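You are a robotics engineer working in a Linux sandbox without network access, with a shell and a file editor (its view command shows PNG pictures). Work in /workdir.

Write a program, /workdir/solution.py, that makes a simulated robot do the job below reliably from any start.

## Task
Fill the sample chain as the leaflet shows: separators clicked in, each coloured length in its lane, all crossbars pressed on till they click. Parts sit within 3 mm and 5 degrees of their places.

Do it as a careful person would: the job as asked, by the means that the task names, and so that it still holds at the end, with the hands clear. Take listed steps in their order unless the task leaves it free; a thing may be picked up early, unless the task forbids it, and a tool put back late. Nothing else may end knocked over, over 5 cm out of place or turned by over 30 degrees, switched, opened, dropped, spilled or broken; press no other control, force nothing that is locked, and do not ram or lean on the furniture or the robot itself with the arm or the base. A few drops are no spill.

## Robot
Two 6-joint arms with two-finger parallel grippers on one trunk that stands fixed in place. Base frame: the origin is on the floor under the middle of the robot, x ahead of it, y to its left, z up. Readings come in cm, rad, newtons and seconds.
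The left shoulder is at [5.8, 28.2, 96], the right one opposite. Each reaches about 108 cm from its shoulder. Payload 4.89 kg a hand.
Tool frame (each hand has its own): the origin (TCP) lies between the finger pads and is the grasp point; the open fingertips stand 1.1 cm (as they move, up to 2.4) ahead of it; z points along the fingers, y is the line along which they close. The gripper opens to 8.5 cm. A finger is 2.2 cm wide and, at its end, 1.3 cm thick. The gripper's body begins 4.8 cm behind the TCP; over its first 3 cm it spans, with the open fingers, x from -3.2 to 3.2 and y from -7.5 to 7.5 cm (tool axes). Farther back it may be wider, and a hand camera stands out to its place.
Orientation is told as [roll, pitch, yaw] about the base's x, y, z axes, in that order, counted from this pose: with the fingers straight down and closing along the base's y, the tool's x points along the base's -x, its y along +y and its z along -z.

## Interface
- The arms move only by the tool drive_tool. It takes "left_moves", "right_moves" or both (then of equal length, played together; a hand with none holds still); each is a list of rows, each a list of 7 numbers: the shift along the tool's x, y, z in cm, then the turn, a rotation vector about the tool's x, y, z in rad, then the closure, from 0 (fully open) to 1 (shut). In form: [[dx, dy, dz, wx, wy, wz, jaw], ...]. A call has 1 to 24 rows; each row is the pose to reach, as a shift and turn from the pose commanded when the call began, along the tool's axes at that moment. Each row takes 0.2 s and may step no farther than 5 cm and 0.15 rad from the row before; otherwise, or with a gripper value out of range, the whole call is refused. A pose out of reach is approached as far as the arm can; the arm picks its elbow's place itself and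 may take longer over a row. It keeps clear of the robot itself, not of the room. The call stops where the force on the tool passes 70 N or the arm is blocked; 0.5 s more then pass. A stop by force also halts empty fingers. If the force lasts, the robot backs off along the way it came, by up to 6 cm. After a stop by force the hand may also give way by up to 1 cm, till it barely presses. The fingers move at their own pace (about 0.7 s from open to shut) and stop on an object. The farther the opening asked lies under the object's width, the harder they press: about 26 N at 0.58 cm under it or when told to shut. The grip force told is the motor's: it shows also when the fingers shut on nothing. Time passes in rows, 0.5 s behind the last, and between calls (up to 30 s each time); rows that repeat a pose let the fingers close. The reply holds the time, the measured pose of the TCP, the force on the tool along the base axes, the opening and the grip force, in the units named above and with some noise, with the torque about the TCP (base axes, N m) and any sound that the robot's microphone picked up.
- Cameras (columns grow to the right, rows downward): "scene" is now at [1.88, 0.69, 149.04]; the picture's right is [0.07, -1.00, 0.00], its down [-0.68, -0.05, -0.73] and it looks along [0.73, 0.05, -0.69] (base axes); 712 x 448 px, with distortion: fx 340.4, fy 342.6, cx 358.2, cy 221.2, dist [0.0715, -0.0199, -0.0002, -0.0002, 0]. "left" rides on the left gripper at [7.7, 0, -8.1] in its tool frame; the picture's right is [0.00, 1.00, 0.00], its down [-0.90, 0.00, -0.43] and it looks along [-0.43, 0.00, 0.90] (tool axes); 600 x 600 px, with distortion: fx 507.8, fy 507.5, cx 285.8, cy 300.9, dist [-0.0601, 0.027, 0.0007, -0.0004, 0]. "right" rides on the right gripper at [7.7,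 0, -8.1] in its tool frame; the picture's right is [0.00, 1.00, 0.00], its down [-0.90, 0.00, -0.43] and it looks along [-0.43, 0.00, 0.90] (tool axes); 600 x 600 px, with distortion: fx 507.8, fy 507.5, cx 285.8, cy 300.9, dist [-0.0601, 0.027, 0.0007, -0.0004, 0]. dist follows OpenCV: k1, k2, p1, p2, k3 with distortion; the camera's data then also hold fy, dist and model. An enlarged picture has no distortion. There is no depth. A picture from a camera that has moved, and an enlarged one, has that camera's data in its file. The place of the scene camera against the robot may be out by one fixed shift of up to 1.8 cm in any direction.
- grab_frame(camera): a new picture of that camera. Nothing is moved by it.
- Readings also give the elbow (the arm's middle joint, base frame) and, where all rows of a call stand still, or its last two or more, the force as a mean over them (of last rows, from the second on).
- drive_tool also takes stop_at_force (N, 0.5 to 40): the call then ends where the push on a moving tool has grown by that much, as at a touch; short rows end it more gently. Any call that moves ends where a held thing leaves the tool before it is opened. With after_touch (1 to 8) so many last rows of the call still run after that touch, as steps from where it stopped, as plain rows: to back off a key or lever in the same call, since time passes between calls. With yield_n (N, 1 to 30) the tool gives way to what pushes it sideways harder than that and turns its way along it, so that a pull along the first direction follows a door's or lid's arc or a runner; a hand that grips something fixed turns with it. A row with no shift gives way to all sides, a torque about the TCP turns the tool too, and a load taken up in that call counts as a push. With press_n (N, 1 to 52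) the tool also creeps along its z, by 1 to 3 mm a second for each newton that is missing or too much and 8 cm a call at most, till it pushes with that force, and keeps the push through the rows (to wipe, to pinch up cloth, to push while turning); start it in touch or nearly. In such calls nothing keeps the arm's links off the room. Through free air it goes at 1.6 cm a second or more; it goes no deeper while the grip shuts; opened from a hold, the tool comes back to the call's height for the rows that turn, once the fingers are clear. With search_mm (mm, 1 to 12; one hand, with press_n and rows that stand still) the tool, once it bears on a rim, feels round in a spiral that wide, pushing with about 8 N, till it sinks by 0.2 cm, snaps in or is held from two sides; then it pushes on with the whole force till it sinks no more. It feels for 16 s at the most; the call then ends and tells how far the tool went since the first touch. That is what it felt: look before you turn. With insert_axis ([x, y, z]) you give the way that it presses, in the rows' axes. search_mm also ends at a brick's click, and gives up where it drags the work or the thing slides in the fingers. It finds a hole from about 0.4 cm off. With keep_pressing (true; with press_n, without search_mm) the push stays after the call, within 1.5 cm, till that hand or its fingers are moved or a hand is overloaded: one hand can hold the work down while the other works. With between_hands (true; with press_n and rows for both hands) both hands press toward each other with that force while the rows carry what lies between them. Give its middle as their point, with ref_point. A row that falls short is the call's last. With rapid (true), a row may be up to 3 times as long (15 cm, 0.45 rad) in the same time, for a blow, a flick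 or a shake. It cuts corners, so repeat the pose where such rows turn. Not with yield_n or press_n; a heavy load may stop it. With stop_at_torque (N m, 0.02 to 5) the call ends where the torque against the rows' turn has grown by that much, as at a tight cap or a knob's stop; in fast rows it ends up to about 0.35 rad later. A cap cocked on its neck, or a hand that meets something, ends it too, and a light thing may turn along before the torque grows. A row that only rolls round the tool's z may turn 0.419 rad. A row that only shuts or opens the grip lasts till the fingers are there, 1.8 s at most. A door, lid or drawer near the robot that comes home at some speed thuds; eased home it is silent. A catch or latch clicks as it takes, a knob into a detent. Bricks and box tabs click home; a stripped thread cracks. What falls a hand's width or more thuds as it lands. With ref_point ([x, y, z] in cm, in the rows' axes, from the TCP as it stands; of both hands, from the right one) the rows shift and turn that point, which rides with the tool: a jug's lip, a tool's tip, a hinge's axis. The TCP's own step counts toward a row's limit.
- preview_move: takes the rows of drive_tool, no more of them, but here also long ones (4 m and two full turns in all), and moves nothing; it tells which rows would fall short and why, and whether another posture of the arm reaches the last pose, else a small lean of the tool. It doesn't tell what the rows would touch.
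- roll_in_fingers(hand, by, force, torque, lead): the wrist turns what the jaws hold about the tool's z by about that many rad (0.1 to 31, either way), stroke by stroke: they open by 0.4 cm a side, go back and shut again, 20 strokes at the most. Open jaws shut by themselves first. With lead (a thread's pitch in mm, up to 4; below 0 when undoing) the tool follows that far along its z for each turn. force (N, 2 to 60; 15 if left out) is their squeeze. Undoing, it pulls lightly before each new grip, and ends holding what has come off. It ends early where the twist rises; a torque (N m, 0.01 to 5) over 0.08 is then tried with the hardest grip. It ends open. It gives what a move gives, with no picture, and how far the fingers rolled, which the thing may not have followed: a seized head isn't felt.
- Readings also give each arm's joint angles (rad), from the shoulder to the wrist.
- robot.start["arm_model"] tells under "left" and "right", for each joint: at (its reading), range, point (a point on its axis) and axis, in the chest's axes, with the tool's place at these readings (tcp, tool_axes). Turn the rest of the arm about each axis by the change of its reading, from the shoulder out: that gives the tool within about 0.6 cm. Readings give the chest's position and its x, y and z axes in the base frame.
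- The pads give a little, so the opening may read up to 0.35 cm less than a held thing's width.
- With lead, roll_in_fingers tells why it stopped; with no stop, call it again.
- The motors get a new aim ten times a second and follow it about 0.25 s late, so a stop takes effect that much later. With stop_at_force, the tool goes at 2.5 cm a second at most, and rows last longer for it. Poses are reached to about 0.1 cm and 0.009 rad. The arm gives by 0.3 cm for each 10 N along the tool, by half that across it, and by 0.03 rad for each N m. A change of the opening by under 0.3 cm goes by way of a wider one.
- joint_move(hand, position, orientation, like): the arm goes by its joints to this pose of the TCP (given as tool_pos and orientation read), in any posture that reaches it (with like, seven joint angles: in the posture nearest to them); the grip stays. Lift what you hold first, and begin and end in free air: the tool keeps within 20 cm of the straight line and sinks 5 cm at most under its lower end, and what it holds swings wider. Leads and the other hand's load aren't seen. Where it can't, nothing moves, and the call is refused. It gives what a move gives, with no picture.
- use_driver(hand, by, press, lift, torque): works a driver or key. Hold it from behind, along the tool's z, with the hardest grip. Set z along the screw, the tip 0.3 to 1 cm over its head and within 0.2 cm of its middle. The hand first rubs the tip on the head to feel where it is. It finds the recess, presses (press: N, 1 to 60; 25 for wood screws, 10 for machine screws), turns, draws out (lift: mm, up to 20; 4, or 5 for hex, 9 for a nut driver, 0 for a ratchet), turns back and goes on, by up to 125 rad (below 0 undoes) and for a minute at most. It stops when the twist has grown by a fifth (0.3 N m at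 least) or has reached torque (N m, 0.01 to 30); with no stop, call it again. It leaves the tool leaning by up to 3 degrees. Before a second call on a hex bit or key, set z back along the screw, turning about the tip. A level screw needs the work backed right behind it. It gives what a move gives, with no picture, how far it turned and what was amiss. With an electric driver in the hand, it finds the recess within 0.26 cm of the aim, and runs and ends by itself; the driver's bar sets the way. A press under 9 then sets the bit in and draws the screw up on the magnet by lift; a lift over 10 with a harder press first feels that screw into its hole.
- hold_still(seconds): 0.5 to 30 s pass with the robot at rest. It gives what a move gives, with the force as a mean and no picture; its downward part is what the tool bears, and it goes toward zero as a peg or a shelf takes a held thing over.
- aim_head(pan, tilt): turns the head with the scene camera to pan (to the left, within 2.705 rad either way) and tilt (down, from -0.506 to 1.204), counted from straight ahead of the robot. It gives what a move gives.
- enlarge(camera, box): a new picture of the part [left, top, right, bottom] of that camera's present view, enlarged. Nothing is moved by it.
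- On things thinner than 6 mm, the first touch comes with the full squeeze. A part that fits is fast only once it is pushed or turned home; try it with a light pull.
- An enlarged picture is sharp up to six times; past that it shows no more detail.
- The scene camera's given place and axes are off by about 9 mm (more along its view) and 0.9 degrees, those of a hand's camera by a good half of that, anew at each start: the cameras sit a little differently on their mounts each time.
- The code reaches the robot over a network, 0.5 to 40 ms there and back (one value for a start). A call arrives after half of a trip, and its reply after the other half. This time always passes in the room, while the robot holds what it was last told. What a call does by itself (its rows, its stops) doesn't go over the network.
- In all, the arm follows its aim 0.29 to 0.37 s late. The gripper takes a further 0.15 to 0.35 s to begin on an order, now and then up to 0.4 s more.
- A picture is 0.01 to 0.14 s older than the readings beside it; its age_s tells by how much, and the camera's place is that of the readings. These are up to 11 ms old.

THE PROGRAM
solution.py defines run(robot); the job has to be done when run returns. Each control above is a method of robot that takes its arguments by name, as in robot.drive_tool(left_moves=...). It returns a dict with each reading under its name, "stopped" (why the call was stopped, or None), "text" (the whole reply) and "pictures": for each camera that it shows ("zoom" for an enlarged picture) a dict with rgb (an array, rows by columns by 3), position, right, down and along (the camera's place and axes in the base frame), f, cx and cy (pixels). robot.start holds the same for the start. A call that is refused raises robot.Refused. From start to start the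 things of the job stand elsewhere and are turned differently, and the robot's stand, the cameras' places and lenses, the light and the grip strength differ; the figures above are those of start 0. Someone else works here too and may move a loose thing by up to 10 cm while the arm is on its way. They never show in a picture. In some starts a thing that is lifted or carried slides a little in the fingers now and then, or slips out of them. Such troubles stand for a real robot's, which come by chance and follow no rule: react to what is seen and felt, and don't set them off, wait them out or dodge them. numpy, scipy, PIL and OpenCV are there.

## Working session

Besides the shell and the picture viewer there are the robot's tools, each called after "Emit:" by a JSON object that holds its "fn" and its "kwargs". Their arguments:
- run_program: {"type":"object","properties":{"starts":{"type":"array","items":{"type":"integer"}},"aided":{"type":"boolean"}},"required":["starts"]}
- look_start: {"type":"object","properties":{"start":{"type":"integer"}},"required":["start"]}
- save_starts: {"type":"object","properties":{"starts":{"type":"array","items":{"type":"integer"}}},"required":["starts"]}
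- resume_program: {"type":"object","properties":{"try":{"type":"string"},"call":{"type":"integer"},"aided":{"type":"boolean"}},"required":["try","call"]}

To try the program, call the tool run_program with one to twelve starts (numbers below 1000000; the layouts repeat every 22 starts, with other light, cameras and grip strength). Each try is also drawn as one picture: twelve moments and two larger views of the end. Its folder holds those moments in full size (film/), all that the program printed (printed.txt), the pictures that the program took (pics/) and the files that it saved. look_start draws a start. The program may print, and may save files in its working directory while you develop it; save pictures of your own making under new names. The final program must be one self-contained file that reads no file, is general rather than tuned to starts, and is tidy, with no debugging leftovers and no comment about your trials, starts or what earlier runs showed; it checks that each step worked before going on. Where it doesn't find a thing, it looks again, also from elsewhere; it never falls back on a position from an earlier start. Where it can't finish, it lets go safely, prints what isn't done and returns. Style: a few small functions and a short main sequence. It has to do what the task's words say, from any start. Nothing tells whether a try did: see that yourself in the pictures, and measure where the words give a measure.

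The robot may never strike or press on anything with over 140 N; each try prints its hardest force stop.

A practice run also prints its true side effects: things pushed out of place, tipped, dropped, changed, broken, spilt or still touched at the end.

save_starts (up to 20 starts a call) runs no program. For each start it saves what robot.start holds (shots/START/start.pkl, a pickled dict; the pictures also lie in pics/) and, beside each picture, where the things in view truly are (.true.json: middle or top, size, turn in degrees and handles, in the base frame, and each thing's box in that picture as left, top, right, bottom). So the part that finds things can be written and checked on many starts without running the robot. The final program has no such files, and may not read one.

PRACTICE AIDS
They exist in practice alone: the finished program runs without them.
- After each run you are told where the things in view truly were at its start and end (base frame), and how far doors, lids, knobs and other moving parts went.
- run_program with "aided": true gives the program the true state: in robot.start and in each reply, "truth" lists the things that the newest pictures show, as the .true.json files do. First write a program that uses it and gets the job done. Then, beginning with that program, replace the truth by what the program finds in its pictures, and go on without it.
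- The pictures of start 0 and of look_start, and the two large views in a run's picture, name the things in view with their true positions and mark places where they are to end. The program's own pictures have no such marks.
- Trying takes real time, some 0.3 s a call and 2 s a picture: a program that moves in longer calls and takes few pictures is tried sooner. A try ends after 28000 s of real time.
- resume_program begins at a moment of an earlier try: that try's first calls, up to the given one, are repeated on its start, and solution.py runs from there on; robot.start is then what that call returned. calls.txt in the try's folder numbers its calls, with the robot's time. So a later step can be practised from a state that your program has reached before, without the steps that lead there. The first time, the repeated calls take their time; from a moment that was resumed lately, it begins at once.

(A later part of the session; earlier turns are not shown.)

Emit:
{"fn": "run_program", "kwargs": {"starts": [99,100,101,102,103,104,105,106,107,108,109]}}

```text
start 99: the program ran to its end; ended at 990 s after 471 calls; force stops 0; side effects: none; picture: runs/026_start99/film.png
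truly, at the start (base frame, cm): orange servo cable sample middle [71.3, -7.4, 76.4], turned -92.0 degrees; blue air hose sample middle [96.5, -2.6, 76.0], turned -98.0 degrees; grey control cable sample middle [93.0, -2.2, 76.1], turned -98.0 degrees; green encoder cable sample middle [85.8, -1.2, 76.0], turned -98.0 degrees; separator middle [76.8, 33.4, 76.3], turned -65.0 degrees; separator middle [79.1, 28.3, 76.3], turned -65.0 degrees; separator middle [80.9, 35.3, 76.3], turned -65.0 degrees; separator middle [83.2, 30.2, 76.3], turned -65.0 degrees; separator middle [85.0, 37.2, 76.3], turned -65.0 degrees; separator middle [87.3, 32.1, 76.3], turned -65.0 degrees; crossbar middle [63.5, -27.5, 74.6], turned -178.0 degrees; crossbar middle [75.3, -39.5, 75.2], turned 39.0 degrees; crossbar middle [80.9, -31.0, 75.7], turned 3.0 degrees; crossbar middle [88.4, -28.0, 75.7], turned 150.0 degrees; crossbar middle [99.7, -27.0, 74.6], turned -53.0 degrees; crossbar stand middle [80.9, -31.0, 74.9], turned -87.0 degrees
truly, at the end (base frame, cm): orange servo cable sample middle [69.7, 0.1, 76.4], turned -91.0 degrees; blue air hose sample middle [72.3, 0.1, 76.2], turned -90.0 degrees; grey control cable sample middle [74.8, 0.1, 76.3], turned -90.0 degrees; green encoder cable sample middle [77.5, -0.1, 76.2], turned -90.0 degrees; separator middle [70.9, -5.6, 76.7], turned -90.0 degrees; separator middle [70.9, 5.6, 76.7], turned -90.0 degrees; separator middle [73.5, -5.6, 76.7], turned -90.0 degrees; separator middle [73.5, 5.6, 76.7], turned -90.0 degrees; separator middle [76.1, -5.6, 76.7], turned -90.0 degrees; separator middle [76.1, 5.6, 76.7], turned -90.0 degrees; crossbar middle [73.5, 5.6, 78.4], turned -90.0 degrees; crossbar middle [73.5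, -5.6, 78.4], turned 90.0 degrees; crossbar middle [73.5, 0.0, 78.4], turned 90.0 degrees; crossbar middle [73.5, -11.2, 78.4], turned 90.0 degrees; crossbar middle [73.5, 11.2, 78.4], turned -90.0 degrees
seated 15 calls 471 retries []

start 100: the program ran to its end; ended at 1030 s after 512 calls; force stops 0; side effects: none; picture: runs/026_start100/film.png
truly, at the start (base frame, cm): orange servo cable sample middle [89.2, -6.2, 76.2], turned -101.0 degrees; blue air hose sample middle [96.2, -7.6, 76.0], turned -101.0 degrees; grey control cable sample middle [92.7, -6.9, 76.1], turned -101.0 degrees; green encoder cable sample middle [85.6, -5.5, 76.0], turned -101.0 degrees; separator middle [73.3, 31.4, 76.3], turned -123.0 degrees; separator middle [70.2, 26.7, 76.3], turned -123.0 degrees; separator middle [77.0, 28.9, 76.3], turned -123.0 degrees; separator middle [74.0, 24.2, 76.3], turned -123.0 degrees; separator middle [80.8, 26.5, 76.3], turned -123.0 degrees; separator middle [77.7, 21.8, 76.3], turned -123.0 degrees; crossbar middle [68.5, -36.5, 75.7], turned 8.0 degrees; crossbar middle [74.4, -42.4, 75.6], turned -155.0 degrees; crossbar middle [70.6, -26.2, 74.6], turned 90.0 degrees; crossbar middle [83.6, -48.4, 74.6], turned 149.0 degrees; crossbar middle [93.3, -37.7, 74.9], turned 51.0 degrees; separator stand middle [75.5, 26.6, 74.6], turned -123.0 degrees
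truly, at the end (base frame, cm): orange servo cable sample middle [69.6, -5.1, 76.4], turned -89.0 degrees; blue air hose sample middle [72.2, -5.1, 76.2], turned -90.0 degrees; grey control cable sample middle [74.9, -4.9, 76.3], turned -90.0 degrees; green encoder cable sample middle [77.4, -5.1, 76.2], turned -89.0 degrees; separator middle [70.9, 0.6, 76.7], turned -90.0 degrees; separator middle [70.9, -10.6, 76.7], turned -90.0 degrees; separator middle [73.5, 0.6, 76.7], turned -90.0 degrees; separator middle [73.5, -10.6, 76.7], turned -90.0 degrees; separator middle [76.1, 0.6, 76.7], turned -90.0 degrees; separator middle [76.1, -10.6, 76.7], turned -90.0 degrees; crossbar middle [73.5, 6.2, 78.4], turned 90.0 degrees; crossbar middle [73.5, 0.6, 78.4], turned -90.0 degrees; crossbar middle [73.5, -16.2, 78.4], turned 90.0 degrees; crossbar middle [73.5, -5.0, 78.4], turned 90.0 degrees; crossbar middle [73.5, -10.6, 78.4], turned 90.0 degrees
seated 15 calls 512 retries []

start 101: the program ran to its end; ended at 1190 s after 554 calls; force stops 0; side effects: none; picture: runs/026_start101/film.png
truly, at the start (base frame, cm): orange servo cable sample middle [96.0, 20.6, 76.2], turned -83.0 degrees; blue air hose sample middle [103.2, 21.4, 76.0], turned -83.0 degrees; grey control cable sample middle [99.6, 21.0, 76.1], turned -83.0 degrees; green encoder cable sample middle [92.4, 20.2, 76.0], turned -83.0 degrees; separator middle [73.8, 49.8, 76.3], turned -98.0 degrees; separator middle [73.0, 44.3, 76.3], turned -98.0 degrees; separator middle [78.2, 49.1, 76.3], turned -98.0 degrees; separator middle [77.4, 43.6, 76.3], turned -98.0 degrees; separator middle [82.7, 48.5, 76.3], turned -98.0 degrees; separator middle [81.9, 42.9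, 76.3], turned -98.0 degrees; crossbar middle [99.1, -16.8, 75.7], turned 169.0 degrees; crossbar middle [71.8, -18.8, 74.6], turned 169.0 degrees; crossbar middle [73.4, -7.9, 74.9], turned 61.0 degrees; crossbar middle [86.8, -16.1, 75.7], turned -8.0 degrees; crossbar middle [100.4, -1.6, 74.6], turned -111.0 degrees; separator stand middle [77.8, 46.4, 74.6], turned -98.0 degrees
truly, at the end (base frame, cm): orange servo cable sample middle [74.5, 15.1, 76.4], turned -90.0 degrees; blue air hose sample middle [77.1, 15.1, 76.2], turned -90.0 degrees; grey control cable sample middle [79.9, 15.0, 76.3], turned -90.0 degrees; green encoder cable sample middle [82.3, 15.1, 76.2], turned -90.0 degrees; separator middle [75.9, 20.6, 76.7], turned -90.0 degrees; separator middle [75.9, 9.4, 76.7], turned -90.0 degrees; separator middle [78.5, 20.6, 76.7], turned -90.0 degrees; separator middle [78.5, 9.4, 76.7], turned -90.0 degrees; separator middle [81.1, 20.6, 76.7], turned -90.0 degrees; separator middle [81.1, 9.4, 76.7], turned -90.0 degrees; crossbar middle [78.5, 15.0, 78.4], turned 90.0 degrees; crossbar middle [78.5, 9.4, 78.4], turned -90.0 degrees; crossbar middle [78.5, 3.8, 78.4], turned 90.0 degrees; crossbar middle [78.5, 20.6, 78.4], turned -90.0 degrees; crossbar middle [78.5, 26.2, 78.4], turned -90.0 degrees; separator stand middle [77.8, 46.4, 74.6], turned -98.0 degrees
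seated 15 calls 554 retries []

start 102: the program ran to its end; ended at 2027 s after 855 calls; force stops 0; side effects: none; picture: runs/026_start102/film.png
truly, at the start (base frame, cm): orange servo cable sample middle [94.2, 12.8, 76.2], turned -96.0 degrees; blue air hose sample middle [101.3, 12.0, 76.0], turned -96.0 degrees; grey control cable sample middle [97.7, 12.4, 76.1], turned -96.0 degrees; green encoder cable sample middle [90.6, 13.2, 76.0], turned -96.0 degrees; separator middle [80.0, 41.9, 76.3], turned -63.0 degrees; separator middle [82.5, 36.9, 76.3], turned -63.0 degrees; separator middle [84.0, 43.9, 76.3], turned -63.0 degrees; separator middle [86.5, 38.9, 76.3], turned -63.0 degrees; separator middle [88.0, 45.9, 76.3], turned -63.0 degrees; separator middle [90.5, 40.9, 76.3], turned -63.0 degrees; crossbar middle [67.6, -4.5, 74.6], turned -13.0 degrees; crossbar middle [84.9, -22.5, 75.7], turned 6.0 degrees; crossbar middle [74.5, -34.8, 74.6], turned 115.0 degrees; crossbar middle [76.5, -21.9, 75.7], turned -35.0 degrees; crossbar middle [100.2, -28.1, 74.9], turned -133.0 degrees; crossbar stand middle [84.6, -25.0, 74.9], turned -84.0 degrees
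truly, at the end (base frame, cm): orange servo cable sample middle [94.2, 12.8, 76.2], turned -96.0 degrees; blue air hose sample middle [101.3, 12.0, 76.0], turned -96.0 degrees; grey control cable sample middle [97.7, 12.4, 76.1], turned -96.0 degrees; green encoder cable sample middle [90.6, 13.2, 76.0], turned -96.0 degrees; separator middle [80.0, 41.9, 76.3], turned -63.0 degrees; separator middle [82.5, 36.9, 76.3], turned -63.0 degrees; separator middle [77.1, 12.8, 75.3], turned 90.0 degrees; separator middle [86.5, 38.9, 76.3], turned -63.0 degrees; separator middle [81.1, 4.4, 76.7], turned -90.0 degrees; separator middle [90.5, 40.9, 76.3], turned -63.0 degrees; crossbar middle [67.6, -4.5, 74.6], turned -13.0 degrees; crossbar middle [84.9, -22.5, 75.7], turned 6.0 degrees; crossbar middle [74.5, -34.8, 74.6], turned 115.0 degrees; crossbar middle [76.5, -21.9, 75.7], turned -35.0 degrees; crossbar middle [100.2, -28.1, 74.9], turned -133.0 degrees
seated 1 calls 855 retries ['the separator slipped out.', 'the fingers missed the separator.', 'the fingers missed the separator.', 'the fingers missed the separator.', 'the fingers missed the separator.', 'the fingers missed the separator.']

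start 103: the program ran to its end; ended at 1132 s after 536 calls; force stops 0; side effects: none; picture: runs/026_start103/film.png
truly, at the start (base frame, cm): orange servo cable sample middle [89.5, 6.9, 76.2], turned -88.0 degrees; blue air hose sample middle [96.7, 7.1, 76.0], turned -88.0 degrees; grey control cable sample middle [101.6, 17.2, 74.7], turned -91.0 degrees; green encoder cable sample middle [85.9, 6.8, 76.0], turned -88.0 degrees; separator middle [82.8, 38.8, 76.3], turned -121.0 degrees; separator middle [79.8, 34.0, 76.3], turned -121.0 degrees; separator middle [86.6, 36.4, 76.3], turned -121.0 degrees; separator middle [83.7, 31.7, 76.3], turned -121.0 degrees; separator middle [90.4, 34.1, 76.3], turned -121.0 degrees; separator middle [87.5, 29.3, 76.3], turned -121.0 degrees; crossbar middle [64.5, -21.3, 74.6], turned 39.0 degrees; crossbar middle [77.2, -14.8, 75.2], turned 124.0 degrees; crossbar middle [80.0, -25.0, 75.7], turned 0.0 degrees; crossbar middle [85.4, -34.6, 74.9], turned 3.0 degrees; crossbar middle [98.5, -19.8, 74.6], turned 145.0 degrees; crossbar stand middle [80.0, -25.0, 74.9], turned -90.0 degrees
truly, at the end (base frame, cm): orange servo cable sample middle [69.7, 5.0, 76.4], turned -90.0 degrees; blue air hose sample middle [72.2, 5.1, 76.2], turned -90.0 degrees; grey control cable sample middle [74.8, 4.9, 76.3], turned -90.0 degrees; green encoder cable sample middle [77.4, 5.0, 76.2], turned -90.0 degrees; separator middle [70.9, 10.6, 76.7], turned -90.0 degrees; separator middle [73.5, -0.6, 76.7], turned -90.0 degrees; separator middle [70.9, -0.6, 76.7], turned -90.0 degrees; separator middle [76.1, -0.6, 76.7], turned -91.0 degrees; crossbar middle [73.5, 10.6, 78.4], turned 90.0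 degrees; crossbar middle [73.5, -0.6, 78.4], turned 90.0 degrees; crossbar middle [73.5, 16.2, 78.4], turned 90.0 degrees; crossbar middle [73.5, 5.0, 78.4], turned 90.0 degrees; crossbar middle [73.5, -6.2, 78.4], turned 90.0 degrees
seated 15 calls 536 retries []

start 104: the program ran to its end; ended at 3685 s after 1597 calls; force stops 0; side effects: none; picture: runs/026_start104/film.png
truly, at the start (base frame, cm): orange servo cable sample middle [92.3, 4.1, 76.2], turned -95.0 degrees; blue air hose sample middle [99.5, 3.5, 76.0], turned -95.0 degrees; grey control cable sample middle [95.9, 3.8, 76.1], turned -95.0 degrees; green encoder cable sample middle [88.7, 4.4, 76.0], turned -95.0 degrees; separator middle [65.6, 35.3, 76.3], turned -82.0 degrees; separator middle [66.4, 29.8, 76.3], turned -82.0 degrees; separator middle [70.1, 36.0, 76.3], turned -82.0 degrees; separator middle [70.9, 30.4, 76.3], turned -82.0 degrees; separator middle [74.5, 36.6, 76.3], turned -82.0 degrees; separator middle [75.3, 31.1, 76.3], turned -82.0 degrees; crossbar middle [64.2, -35.8, 74.6], turned 16.0 degrees; crossbar middle [92.7, -28.3, 74.9], turned -179.0 degrees; crossbar middle [85.0, -41.6, 74.6], turned -97.0 degrees; crossbar middle [98.7, -33.7, 74.6], turned -20.0 degrees; crossbar middle [64.6, -22.4, 74.6], turned -148.0 degrees; separator stand middle [70.5, 33.2, 74.6], turned -82.0 degrees
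truly, at the end (base frame, cm): orange servo cable sample middle [69.5, 0.0, 76.4], turned -90.0 degrees; blue air hose sample middle [72.1, 0.0, 76.2], turned -90.0 degrees; grey control cable sample middle [74.6, 0.0, 76.3], turned -90.0 degrees; green encoder cable sample middle [77.4, 0.0, 76.2], turned -90.0 degrees; separator middle [76.1, 5.6, 76.7], turned -90.0 degrees; separator middle [70.9, -5.6, 76.7], turned -90.0 degrees; separator middle [73.5, 5.6, 76.7], turned -90.0 degrees; separator middle [76.1, -5.6, 76.7], turned -90.0 degrees; separator middle [70.9, 5.6, 76.7], turned -90.0 degrees; separator middle [73.5, -5.6, 76.7], turned -90.0 degrees; crossbar middle [73.5, 0.0, 78.4], turned 90.0 degrees; crossbar middle [73.5, -11.5, 79.4], turned -89.0 degrees; crossbar middle [73.5, -5.6, 78.4], turned -90.0 degrees; crossbar middle [73.5, 11.2, 78.4], turned -90.0 degrees; crossbar middle [73.5, 5.6, 78.4], turned -90.0 degrees
seated 11 calls 1597 retries ['the crossbar slipped out.', 'no crossbar could be found or reached.', 'no crossbar could be found or reached.', 'no crossbar could be found or reached.', 'no crossbar could be found or reached.', 'no crossbar could be found or reached.']

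start 105: the program ran to its end; ended at 1084 s after 514 calls; force stops 0; side effects: none; picture: runs/026_start105/film.png
truly, at the start (base frame, cm): orange servo cable sample middle [75.3, -2.5, 76.4], turned -84.0 degrees; blue air hose sample middle [99.3, -4.1, 76.0], turned -97.0 degrees; grey control cable sample middle [95.7, -3.7, 76.1], turned -97.0 degrees; green encoder cable sample middle [88.5, -2.9, 76.0], turned -97.0 degrees; separator middle [82.1, 25.0, 76.3], turned -90.0 degrees; separator middle [82.1, 19.4, 76.3], turned -90.0 degrees; separator middle [86.6, 25.0, 76.3], turned -90.0 degrees; separator middle [86.6, 19.4, 76.3], turned -90.0 degrees; separator middle [91.1, 24.9, 76.3], turned -90.0 degrees; separator middle [91.1, 19.3, 76.3], turned -90.0 degrees; crossbar middle [64.5, -38.9, 74.6], turned -4.0 degrees; crossbar middle [69.4, -38.5, 75.7], turned 179.0 degrees; crossbar middle [89.6, -47.6, 74.6], turned -108.0 degrees; crossbar middle [96.0, -37.7, 74.6], turned -47.0 degrees; crossbar middle [78.8, -32.2, 75.7], turned -154.0 degrees; crossbar stand middle [80.0, -35.0, 74.9], turned -90.0 degrees
truly, at the end (base frame, cm): orange servo cable sample middle [69.6, -5.0, 76.4], turned -90.0 degrees; blue air hose sample middle [72.2, -5.0, 76.2], turned -89.0 degrees; grey control cable sample middle [74.8, -4.9, 76.3], turned -90.0 degrees; green encoder cable sample middle [77.4, -5.0, 76.2], turned -90.0 degrees; separator middle [70.9, -10.6, 76.7], turned -90.0 degrees; separator middle [73.5, -10.6, 76.7], turned -90.0 degrees; crossbar middle [73.5, -5.0, 78.4], turned 90.0 degrees; crossbar middle [73.5, 0.6, 78.4], turned -90.0 degrees; crossbar middle [73.5, -10.6, 78.4], turned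 -90.0 degrees; crossbar middle [73.5, 6.2, 78.4], turned -90.0 degrees; crossbar middle [73.5, -16.2, 78.4], turned -90.0 degrees
seated 15 calls 514 retries ['the orange length slipped out.']

start 106: the program ran to its end; ended at 1486 s after 684 calls; force stops 0; side effects: none; picture: runs/026_start106/film.png
truly, at the start (base frame, cm): orange servo cable sample middle [90.8, 11.1, 76.2], turned -77.0 degrees; blue air hose sample middle [97.8, 12.7, 76.0], turned -77.0 degrees; grey control cable sample middle [94.3, 11.9, 76.1], turned -77.0 degrees; green encoder cable sample middle [87.3, 10.3, 76.0], turned -77.0 degrees; separator middle [67.8, 34.5, 76.3], turned -103.0 degrees; separator middle [66.6, 29.0, 76.3], turned -103.0 degrees; separator middle [72.2, 33.5, 76.3], turned -103.0 degrees; separator middle [71.0, 28.0, 76.3], turned -103.0 degrees; separator middle [76.6, 32.5, 76.3], turned -103.0 degrees; separator middle [75.4, 27.0, 76.3], turned -103.0 degrees; crossbar middle [79.6, -31.6, 75.1], turned 101.0 degrees; crossbar middle [72.4, -13.8, 75.2], turned 128.0 degrees; crossbar middle [90.1, -32.0, 75.6], turned 179.0 degrees; crossbar middle [96.0, -11.5, 74.6], turned 71.0 degrees; crossbar middle [99.8, -28.2, 74.9], turned -119.0 degrees; separator stand middle [71.6, 30.7, 74.6], turned -103.0 degrees
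truly, at the end (base frame, cm): orange servo cable sample middle [69.7, 5.1, 76.4], turned -90.0 degrees; blue air hose sample middle [72.2, 5.1, 76.2], turned -90.0 degrees; grey control cable sample middle [74.7, 5.0, 76.3], turned -90.0 degrees; green encoder cable sample middle [77.5, 4.9, 76.2], turned -91.0 degrees; separator middle [76.1, 10.6, 76.7], turned -90.0 degrees; separator middle [70.9, 10.6, 76.7], turned 90.0 degrees; separator middle [73.5, 10.6, 76.7], turned 90.0 degrees; separator middle [73.5, -0.6, 76.7], turned -90.0 degrees; separator middle [70.9, -0.6, 76.7], turned -89.0 degrees; separator middle [76.1, -0.6, 76.7], turned -90.0 degrees; crossbar middle [73.5, -6.2, 78.4], turned -90.0 degrees; crossbar middle [73.5, -0.6, 78.4], turned 90.0 degrees; crossbar middle [73.5, 10.6, 78.4], turned -90.0 degrees; crossbar middle [73.5, 5.0, 78.4], turned 90.0 degrees; crossbar middle [73.5, 16.2, 78.4], turned -90.0 degrees
seated 15 calls 684 retries ['the separator slipped out.', 'the separator slipped out.']

start 107: the program ran to its end; ended at 1435 s after 648 calls; force stops 0; side effects: none; picture: runs/026_start107/film.png
truly, at the start (base frame, cm): orange servo cable sample middle [90.4, 9.0, 76.2], turned -90.0 degrees; blue air hose sample middle [97.6, 9.0, 76.0], turned -90.0 degrees; grey control cable sample middle [94.0, 9.0, 76.1], turned -90.0 degrees; green encoder cable sample middle [86.8, 9.0, 76.0], turned -90.0 degrees; separator middle [67.2, 36.4, 76.3], turned -60.0 degrees; separator middle [70.0, 31.5, 76.3], turned -60.0 degrees; separator middle [71.1, 38.6, 76.3], turned -60.0 degrees; separator middle [73.9, 33.8, 76.3], turned -60.0 degrees; separator middle [74.9, 40.9, 76.3],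 turned -60.0 degrees; separator middle [77.8, 36.1, 76.3], turned -60.0 degrees; crossbar middle [71.7, -29.2, 75.4], turned 137.0 degrees; crossbar middle [63.6, -15.7, 74.6], turned 11.0 degrees; crossbar middle [91.3, -34.3, 74.6], turned 121.0 degrees; crossbar middle [74.4, -3.3, 75.6], turned 3.0 degrees; crossbar middle [89.1, -17.3, 75.5], turned 133.0 degrees; crossbar stand middle [83.7, -22.6, 74.9], turned -83.0 degrees
truly, at the end (base frame, cm): orange servo cable sample middle [69.4, 4.9, 76.4], turned -90.0 degrees; blue air hose sample middle [72.1, 5.0, 76.2], turned -90.0 degrees; grey control cable sample middle [74.7, 5.0, 76.3], turned -90.0 degrees; green encoder cable sample middle [77.5, 5.0, 76.2], turned -91.0 degrees; separator middle [70.9, -0.6, 76.7], turned -90.0 degrees; separator middle [70.9, 10.6, 76.7], turned -89.0 degrees; separator middle [73.5, -0.6, 76.7], turned -90.0 degrees; separator middle [73.5, 10.6, 76.7], turned -90.0 degrees; separator middle [76.1, -0.6, 76.7], turned -90.0 degrees; separator middle [76.1, 10.6, 76.7], turned -90.0 degrees; crossbar middle [73.5, 5.0, 78.4], turned 90.0 degrees; crossbar middle [73.5, -6.2, 78.4], turned 90.0 degrees; crossbar middle [73.5, 10.6, 78.4], turned 90.0 degrees; crossbar middle [73.5, -0.6, 78.4], turned 90.0 degrees; crossbar middle [73.5, 16.2, 78.4], turned 90.0 degrees
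seated 15 calls 648 retries ['the separator slipped out.', 'the orange length slipped out.', 'the orange length slipped out.']

start 108: the program ran to its end; ended at 1006 s after 478 calls; force stops 0; side effects: none; picture: runs/026_start108/film.png
truly, at the start (base frame, cm): orange servo cable sample middle [90.9, -8.0, 76.2], turned -94.0 degrees; blue air hose sample middle [98.1, -8.5, 76.0], turned -94.0 degrees; grey control cable sample middle [94.5, -8.2, 76.1], turned -94.0 degrees; green encoder cable sample middle [87.4, -7.7, 76.0], turned -94.0 degrees; separator middle [68.9, 19.4, 76.3], turned -109.0 degrees; separator middle [67.1, 14.1, 76.3], turned -109.0 degrees; separator middle [73.1, 18.0, 76.3], turned -109.0 degrees; separator middle [71.3, 12.7, 76.3], turned -109.0 degrees; separator middle [77.4, 16.6, 76.3], turned -109.0 degrees; separator middle [75.6, 11.3, 76.3], turned -109.0 degrees; crossbar middle [67.1, -43.2, 75.4], turned 32.0 degrees; crossbar middle [75.2, -48.7, 75.7], turned 2.0 degrees; crossbar middle [64.0, -20.6, 74.6], turned 0.0 degrees; crossbar middle [89.8, -34.1, 74.6], turned -168.0 degrees; crossbar middle [86.5, -52.2, 75.6], turned -158.0 degrees; separator stand middle [72.2, 15.3, 74.6], turned -109.0 degrees
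truly, at the end (base frame, cm): orange servo cable sample middle [69.6, -14.9, 76.4], turned -91.0 degrees; blue air hose sample middle [72.3, -14.9, 76.2], turned -90.0 degrees; grey control cable sample middle [74.8, -15.0, 76.3], turned -90.0 degrees; green encoder cable sample middle [77.3, -14.9, 76.2], turned -90.0 degrees; separator middle [70.9, -9.4, 76.7], turned -90.0 degrees; separator middle [70.9, -20.6, 76.7], turned -90.0 degrees; separator middle [73.5, -9.4, 76.7], turned -90.0 degrees; separator middle [73.5, -20.6, 76.7], turned -90.0 degrees; separator middle [76.1, -9.4, 76.7], turned -90.0 degrees; separator middle [76.1, -20.6, 76.7], turned -90.0 degrees; crossbar middle [73.5, -20.6, 78.4], turned 90.0 degrees; crossbar middle [73.5, -9.4, 78.4], turned 90.0 degrees; crossbar middle [73.5, -26.2, 78.4], turned -90.0 degrees; crossbar middle [73.5, -15.0, 78.4], turned -90.0 degrees; crossbar middle [73.5, -3.8, 78.4], turned -90.0 degrees
seated 15 calls 478 retries []

start 109: the program ran to its end; ended at 1043 s after 509 calls; force stops 0; side effects: none; picture: runs/026_start109/film.png
truly, at the start (base frame, cm): orange servo cable sample middle [91.6, -5.4, 76.2], turned -95.0 degrees; blue air hose sample middle [98.8, -6.1, 76.0], turned -95.0 degrees; grey control cable sample middle [95.2, -5.7, 76.1], turned -95.0 degrees; green encoder cable sample middle [88.0, -5.1, 76.0], turned -95.0 degrees; separator middle [78.2, 29.2, 76.3], turned -78.0 degrees; separator middle [79.4, 23.8, 76.3], turned -78.0 degrees; separator middle [82.6, 30.2, 76.3], turned -78.0 degrees; separator middle [83.8, 24.7, 76.3], turned -78.0 degrees; separator middle [87.0, 31.1, 76.3], turned -78.0 degrees; separator middle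 [88.2, 25.7, 76.3], turned -78.0 degrees; crossbar middle [66.2, -46.1, 74.6], turned 27.0 degrees; crossbar middle [102.8, -38.7, 74.6], turned 85.0 degrees; crossbar middle [75.3, -36.6, 75.7], turned 158.0 degrees; crossbar middle [83.1, -37.0, 75.7], turned -5.0 degrees; crossbar middle [74.2, -27.6, 74.6], turned 76.0 degrees; separator stand middle [83.2, 27.5, 74.6], turned -78.0 degrees
truly, at the end (base frame, cm): orange servo cable sample middle [69.8, -5.0, 76.4], turned -90.0 degrees; blue air hose sample middle [72.2, -5.0, 76.2], turned -90.0 degrees; grey control cable sample middle [74.9, -4.9, 76.3], turned -90.0 degrees; green encoder cable sample middle [77.4, -5.0, 76.2], turned -90.0 degrees; separator middle [70.9, -10.6, 76.7], turned -90.0 degrees; separator middle [70.9, 0.6, 76.7], turned -90.0 degrees; separator middle [73.5, -10.6, 76.7], turned -90.0 degrees; separator middle [73.5, 0.6, 76.7], turned -90.0 degrees; separator middle [76.1, -10.6, 76.7], turned -90.0 degrees; separator middle [76.1, 0.6, 76.7], turned -90.0 degrees; crossbar middle [73.5, 0.6, 78.4], turned 90.0 degrees; crossbar middle [73.5, 6.2, 78.4], turned 90.0 degrees; crossbar middle [73.5, -10.6, 78.4], turned 90.0 degrees; crossbar middle [73.5, -5.0, 78.4], turned 90.0 degrees; crossbar middle [73.5, -16.2, 78.4], turned 90.0 degrees
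seated 15 calls 509 retries []
```

```bash
cd /workdir; grep -n "slipped" runs/026_start104/log.txt; awk '/crossbar slipped/{f=1} f{print; n++} n>60{exit}' runs/026_start104/log.txt | cut -c1-220; grep -B8 "crossbar slipped" runs/026_start104/log.txt | cut -c1-250; tail -12 runs/026_start104/log.txt | cut -c1-200
```

```text
184:Trying again: the crossbar slipped out.
Trying again: the crossbar slipped out.
 #530 let_go
#536 find crossbar x1
  candidate 0.03 (0.70 8.70 1.30 | yaw 83 xz 0.00 yz 0.00 zz 1.00)
  candidate 0.02 (2.80 5.70 1.30 | yaw 119 xz 0.00 yz 0.00 zz 1.00)
  candidate 0.01 (-2.90 13.50 1.30 | yaw 133 xz 0.00 yz 0.00 zz 1.00)
  candidate 0.01 (-2.60 4.80 1.30 | yaw 50 xz 0.00 yz 0.00 zz 1.00)
#540 find crossbar x1
  candidate 0.20 (-8.30 -12.30 1.30 | yaw 92 xz 0.00 yz 0.00 zz 1.00)
 #547 measure r crossbar sup 0.08 (-2.77 -11.62 4.35 | yaw 49 xz -0.25 yz 0.09 zz -0.96) moved 6.36 3.0s
  candidate 0.20 (-8.90 -4.20 1.30 | yaw 92 xz 0.00 yz 0.00 zz 1.00)
 #555 measure r crossbar sup 0.11 (-3.14 -1.21 4.99 | yaw 56 xz -0.00 yz -0.00 zz -1.00) moved 7.47 2.5s
  candidate 0.16 (-8.30 12.00 1.30 | yaw 92 xz 0.00 yz 0.00 zz 1.00)
 #563 measure l crossbar sup 0.18 (-0.82 5.09 4.99 | yaw 49 xz 0.00 yz -0.00 zz -1.00) moved 10.83 3.1s
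  candidate 0.16 (-8.90 3.60 1.30 | yaw 92 xz 0.00 yz 0.00 zz 1.00)
 #571 measure l crossbar sup 0.18 (-2.94 10.24 4.95 | yaw 164 xz 0.17 yz 0.43 zz -0.89) moved 9.64 3.4s
#585 find crossbar x1
  candidate 0.27 (-14.00 16.80 1.30 | yaw 147 xz 0.00 yz 0.00 zz 1.00)
 #592 measure l crossbar sup 0.00 (-13.63 14.54 0.30 | yaw 175 xz 0.00 yz -0.35 zz -0.94) moved 2.50 3.8s
  candidate 0.27 (-14.00 5.10 1.30 | yaw 73 xz 0.00 yz 0.00 zz 1.00)
 #599 measure l crossbar sup 0.03 (-15.06 4.81 0.79 | yaw 90 xz 0.00 yz 0.90 zz -0.43) moved 1.21 3.8s
  candidate 0.27 (-14.00 -2.10 1.30 | yaw 105 xz 0.00 yz 0.00 zz 1.00)
 #608 measure r crossbar sup 0.02 (-13.90 0.36 0.86 | yaw 90 xz 0.00 yz 0.91 zz 0.42) moved 2.50 4.5s
  candidate 0.08 (-0.20 9.60 1.30 | yaw 0 xz 0.00 yz 0.00 zz 1.00)
#608 t1313 real 1609 cpu 226 rss 236 ADVANCE blue length [-1.3  0.   2.2] seated 11
 #615 measure r grey length sup 0.78 (1.16 0.02 2.30 | yaw 90 xz -0.00 yz 0.00 zz 1.00) moved 0.15 5.1s
#615 t1332 real 1627 cpu 232 rss 236 ADVANCE blue length [-1.3  0.   2.2] seated 11
#615 t1332 real 1627 cpu 232 rss 236 ADVANCE blue length [-1.3  0.   2.2] seated 12
 #622 measure r blue length sup 0.93 (-1.35 -0.00 2.20 | yaw 90 xz -0.00 yz -0.00 zz 1.00) moved 0.05 4.8s
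#622 t1351 real 1645 cpu 237 rss 236 ADVANCE blue length [-1.3  0.   2.2] seated 12
#622 t1351 real 1645 cpu 238 rss 236 ADVANCE green length [3.9 0.  2.2] seated 13
 #629 measure r green length sup 0.91 (3.88 -0.01 2.20 | yaw 90 xz -0.00 yz -0.00 zz 1.00) moved 0.02 3.1s
#629 t1371 real 1661 cpu 241 rss 236 ADVANCE green length [3.9 0.  2.2] seated 13
#629 t1371 real 1661 cpu 241 rss 236 ADVANCE crossbar [  0.  -11.2   5. ] seated 14
Trying again: no crossbar could be found or reached.
 #629 let_go
#636 find crossbar x1
  candidate 0.08 (1.90 3.90 1.30 | yaw 179 xz 0.00 yz 0.00 zz 1.00)
  candidate 0.06 (1.90 1.80 1.30 | yaw 151 xz 0.00 yz 0.00 zz 1.00)
  candidate 0.05 (0.70 -0.00 1.30 | yaw 92 xz 0.00 yz 0.00 zz 1.00)
  candidate 0.04 (2.80 6.00 1.30 | yaw 32 xz 0.00 yz 0.00 zz 1.00)
#640 find crossbar x1
  candidate 0.20 (-8.30 -12.30 1.30 | yaw 92 xz 0.00 yz 0.00 zz 1.00)
 #647 measure r crossbar sup 0.09 (-3.07 -11.39 4.30 | yaw 46 xz -0.21 yz -0.17 zz -0.96) moved 6.09 2.1s
  candidate 0.18 (-8.90 -4.20 1.30 | yaw 92 xz 0.00 yz 0.00 zz 1.00)
 #655 measure r crossbar sup 0.10 (-3.17 -1.21 4.99 | yaw 56 xz 0.00 yz -0.00 zz -1.00) moved 7.44 1.9s
  candidate 0.15 (-8.30 12.30 1.30 | yaw 92 xz 0.00 yz 0.00 zz 1.00)
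  candidate 0.15 (-14.00 -66.00 1.30 | yaw 133 xz 0.00 yz 0.00 zz 1.00)
#667 find crossbar x1
  candidate 0.28 (-14.00 16.80 1.30 | yaw 147 xz 0.00 yz 0.00 zz 1.00)
 #674 measure l crossbar sup 0.00 (-13.24 15.66 0.50 | yaw 156 xz -0.05 yz 0.27 zz -0.96) moved 1.58 2.9s
  candidate 0.28 (-14.00 -1.80 1.30 | yaw 110 xz 0.00 yz 0.00 zz 1.00)
 #683 measure r crossbar sup 0.04 (-13.87 0.47 0.92 | yaw 90 xz 0.01 yz 0.91 zz 0.41) moved 2.30 3.1s
  candidate 0.18 (-14.00 5.40 1.30 | yaw 64 xz 0.00 yz 0.00 zz 1.00)
 #691 measure l crossbar sup 0.03 (-15.23 4.26 0.79 | yaw 74 xz 0.00 yz 0.90 zz -0.43) moved 1.75 4.3s
  candidate 0.08 (0.10 9.60 1.30 | yaw 179 xz 0.00 yz 0.00 zz 1.00)
#691 t1503 real 1772 cpu 260 rss 244 ADVANCE blue length [-1.3  0.   2.2] seated 12
 #700 measure r orange length sup 0.91 (-3.99 -0.00 2.40 | yaw 90 xz -0.00 yz 0.00 zz 1.00) moved 0.09 3.3s
#700 t1529 real 1791 cpu 264 rss 244 ADVANCE blue length [-1.3  0.   2.2] seated 12
#700 t1529 real 1791 cpu 264 rss 244 ADVANCE blue length [-1.3  0.   2.2] seated 13
 #707 measure r blue length sup 0.90 (-1.40 0.04 2.20 | yaw 90 xz -0.00 yz -0.00 zz 1.00) moved 0.11 5.0s
#505 t1077 real 1422 cpu 189 rss 234 ADVANCE crossbar [  0.  -11.2   5. ] seated 14
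 #512 measure r crossbar sup 0.68 (18.89 -28.20 1.27 | yaw 91 xz -0.00 yz 0.00 zz 1.00) moved 0.19 4.5s
#512 t1092 real 1440 cpu 194 rss 234 ADVANCE crossbar [  0.  -11.2   5. ] seated 14
  #514 pick fit crossbar sup 0.68 step [-0.06 -0.02 -0.    0.    0.   -0.  ]
 #514 PICK right crossbar cost 0.48 open 3.4 toolz [-0. -0. -1.] held [1.   0.   1.65] -> (0.00 -11.20 5.00 | yaw 180 xz 0.00 yz 0.00 zz 1.00) bite 0.75 from (18.91 -28.27 1.27 | yaw 91 xz -0.00 yz 0.00 zz 1.00) tooly [ 1.    0.02 -0.  ]
   #520 t1110 r {'stop_at_force': 1.5} at [ 18.97 -29.29   2.91] load None F [-0.3  0.5  1.3] w 3.44 None stopped in row 4 (right hand): the force on the tool changed by as much as was asked; the commanded pose now l
   #521 grip w 2.00 f 33 tool [ 18.96 -29.32   3.02] held [ 1.05 -0.02  1.75]
  #524 gauge fit crossbar sup 0.74 step [ 0.08 -0.05 -0.08 -0.   -0.03 -0.  ]
Trying again: the crossbar slipped out.
#1568 find crossbar x1
  candidate 0.26 (-14.00 -2.10 1.30 | yaw 110 xz 0.00 yz 0.00 zz 1.00)
 #1577 measure r crossbar sup 0.03 (-13.90 0.28 1.03 | yaw 90 xz 0.00 yz 0.91 zz 0.41) moved 2.40 4.3s
  candidate 0.25 (-14.00 4.80 1.30 | yaw 69 xz 0.00 yz 0.00 zz 1.00)
 #1585 measure l crossbar sup 0.04 (-13.65 5.55 2.53 | yaw 67 xz 0.20 yz -0.01 zz -0.98) moved 1.48 4.2s
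  candidate 0.23 (-14.00 16.80 1.30 | yaw 147 xz 0.00 yz 0.00 zz 1.00)
 #1592 measure l crossbar sup 0.00 (-13.35 15.63 0.90 | yaw 153 xz -0.03 yz -0.00 zz -1.00) moved 1.40 4.2s
  candidate 0.09 (0.10 9.60 1.30 | yaw 0 xz 0.00 yz 0.00 zz 1.00)
Stopped: the work gets no further.
 #1592 let_go
Not in place: blue length, grey length, orange length, crossbar.
END #1597 real 3606 cpu 698 rss 254
```

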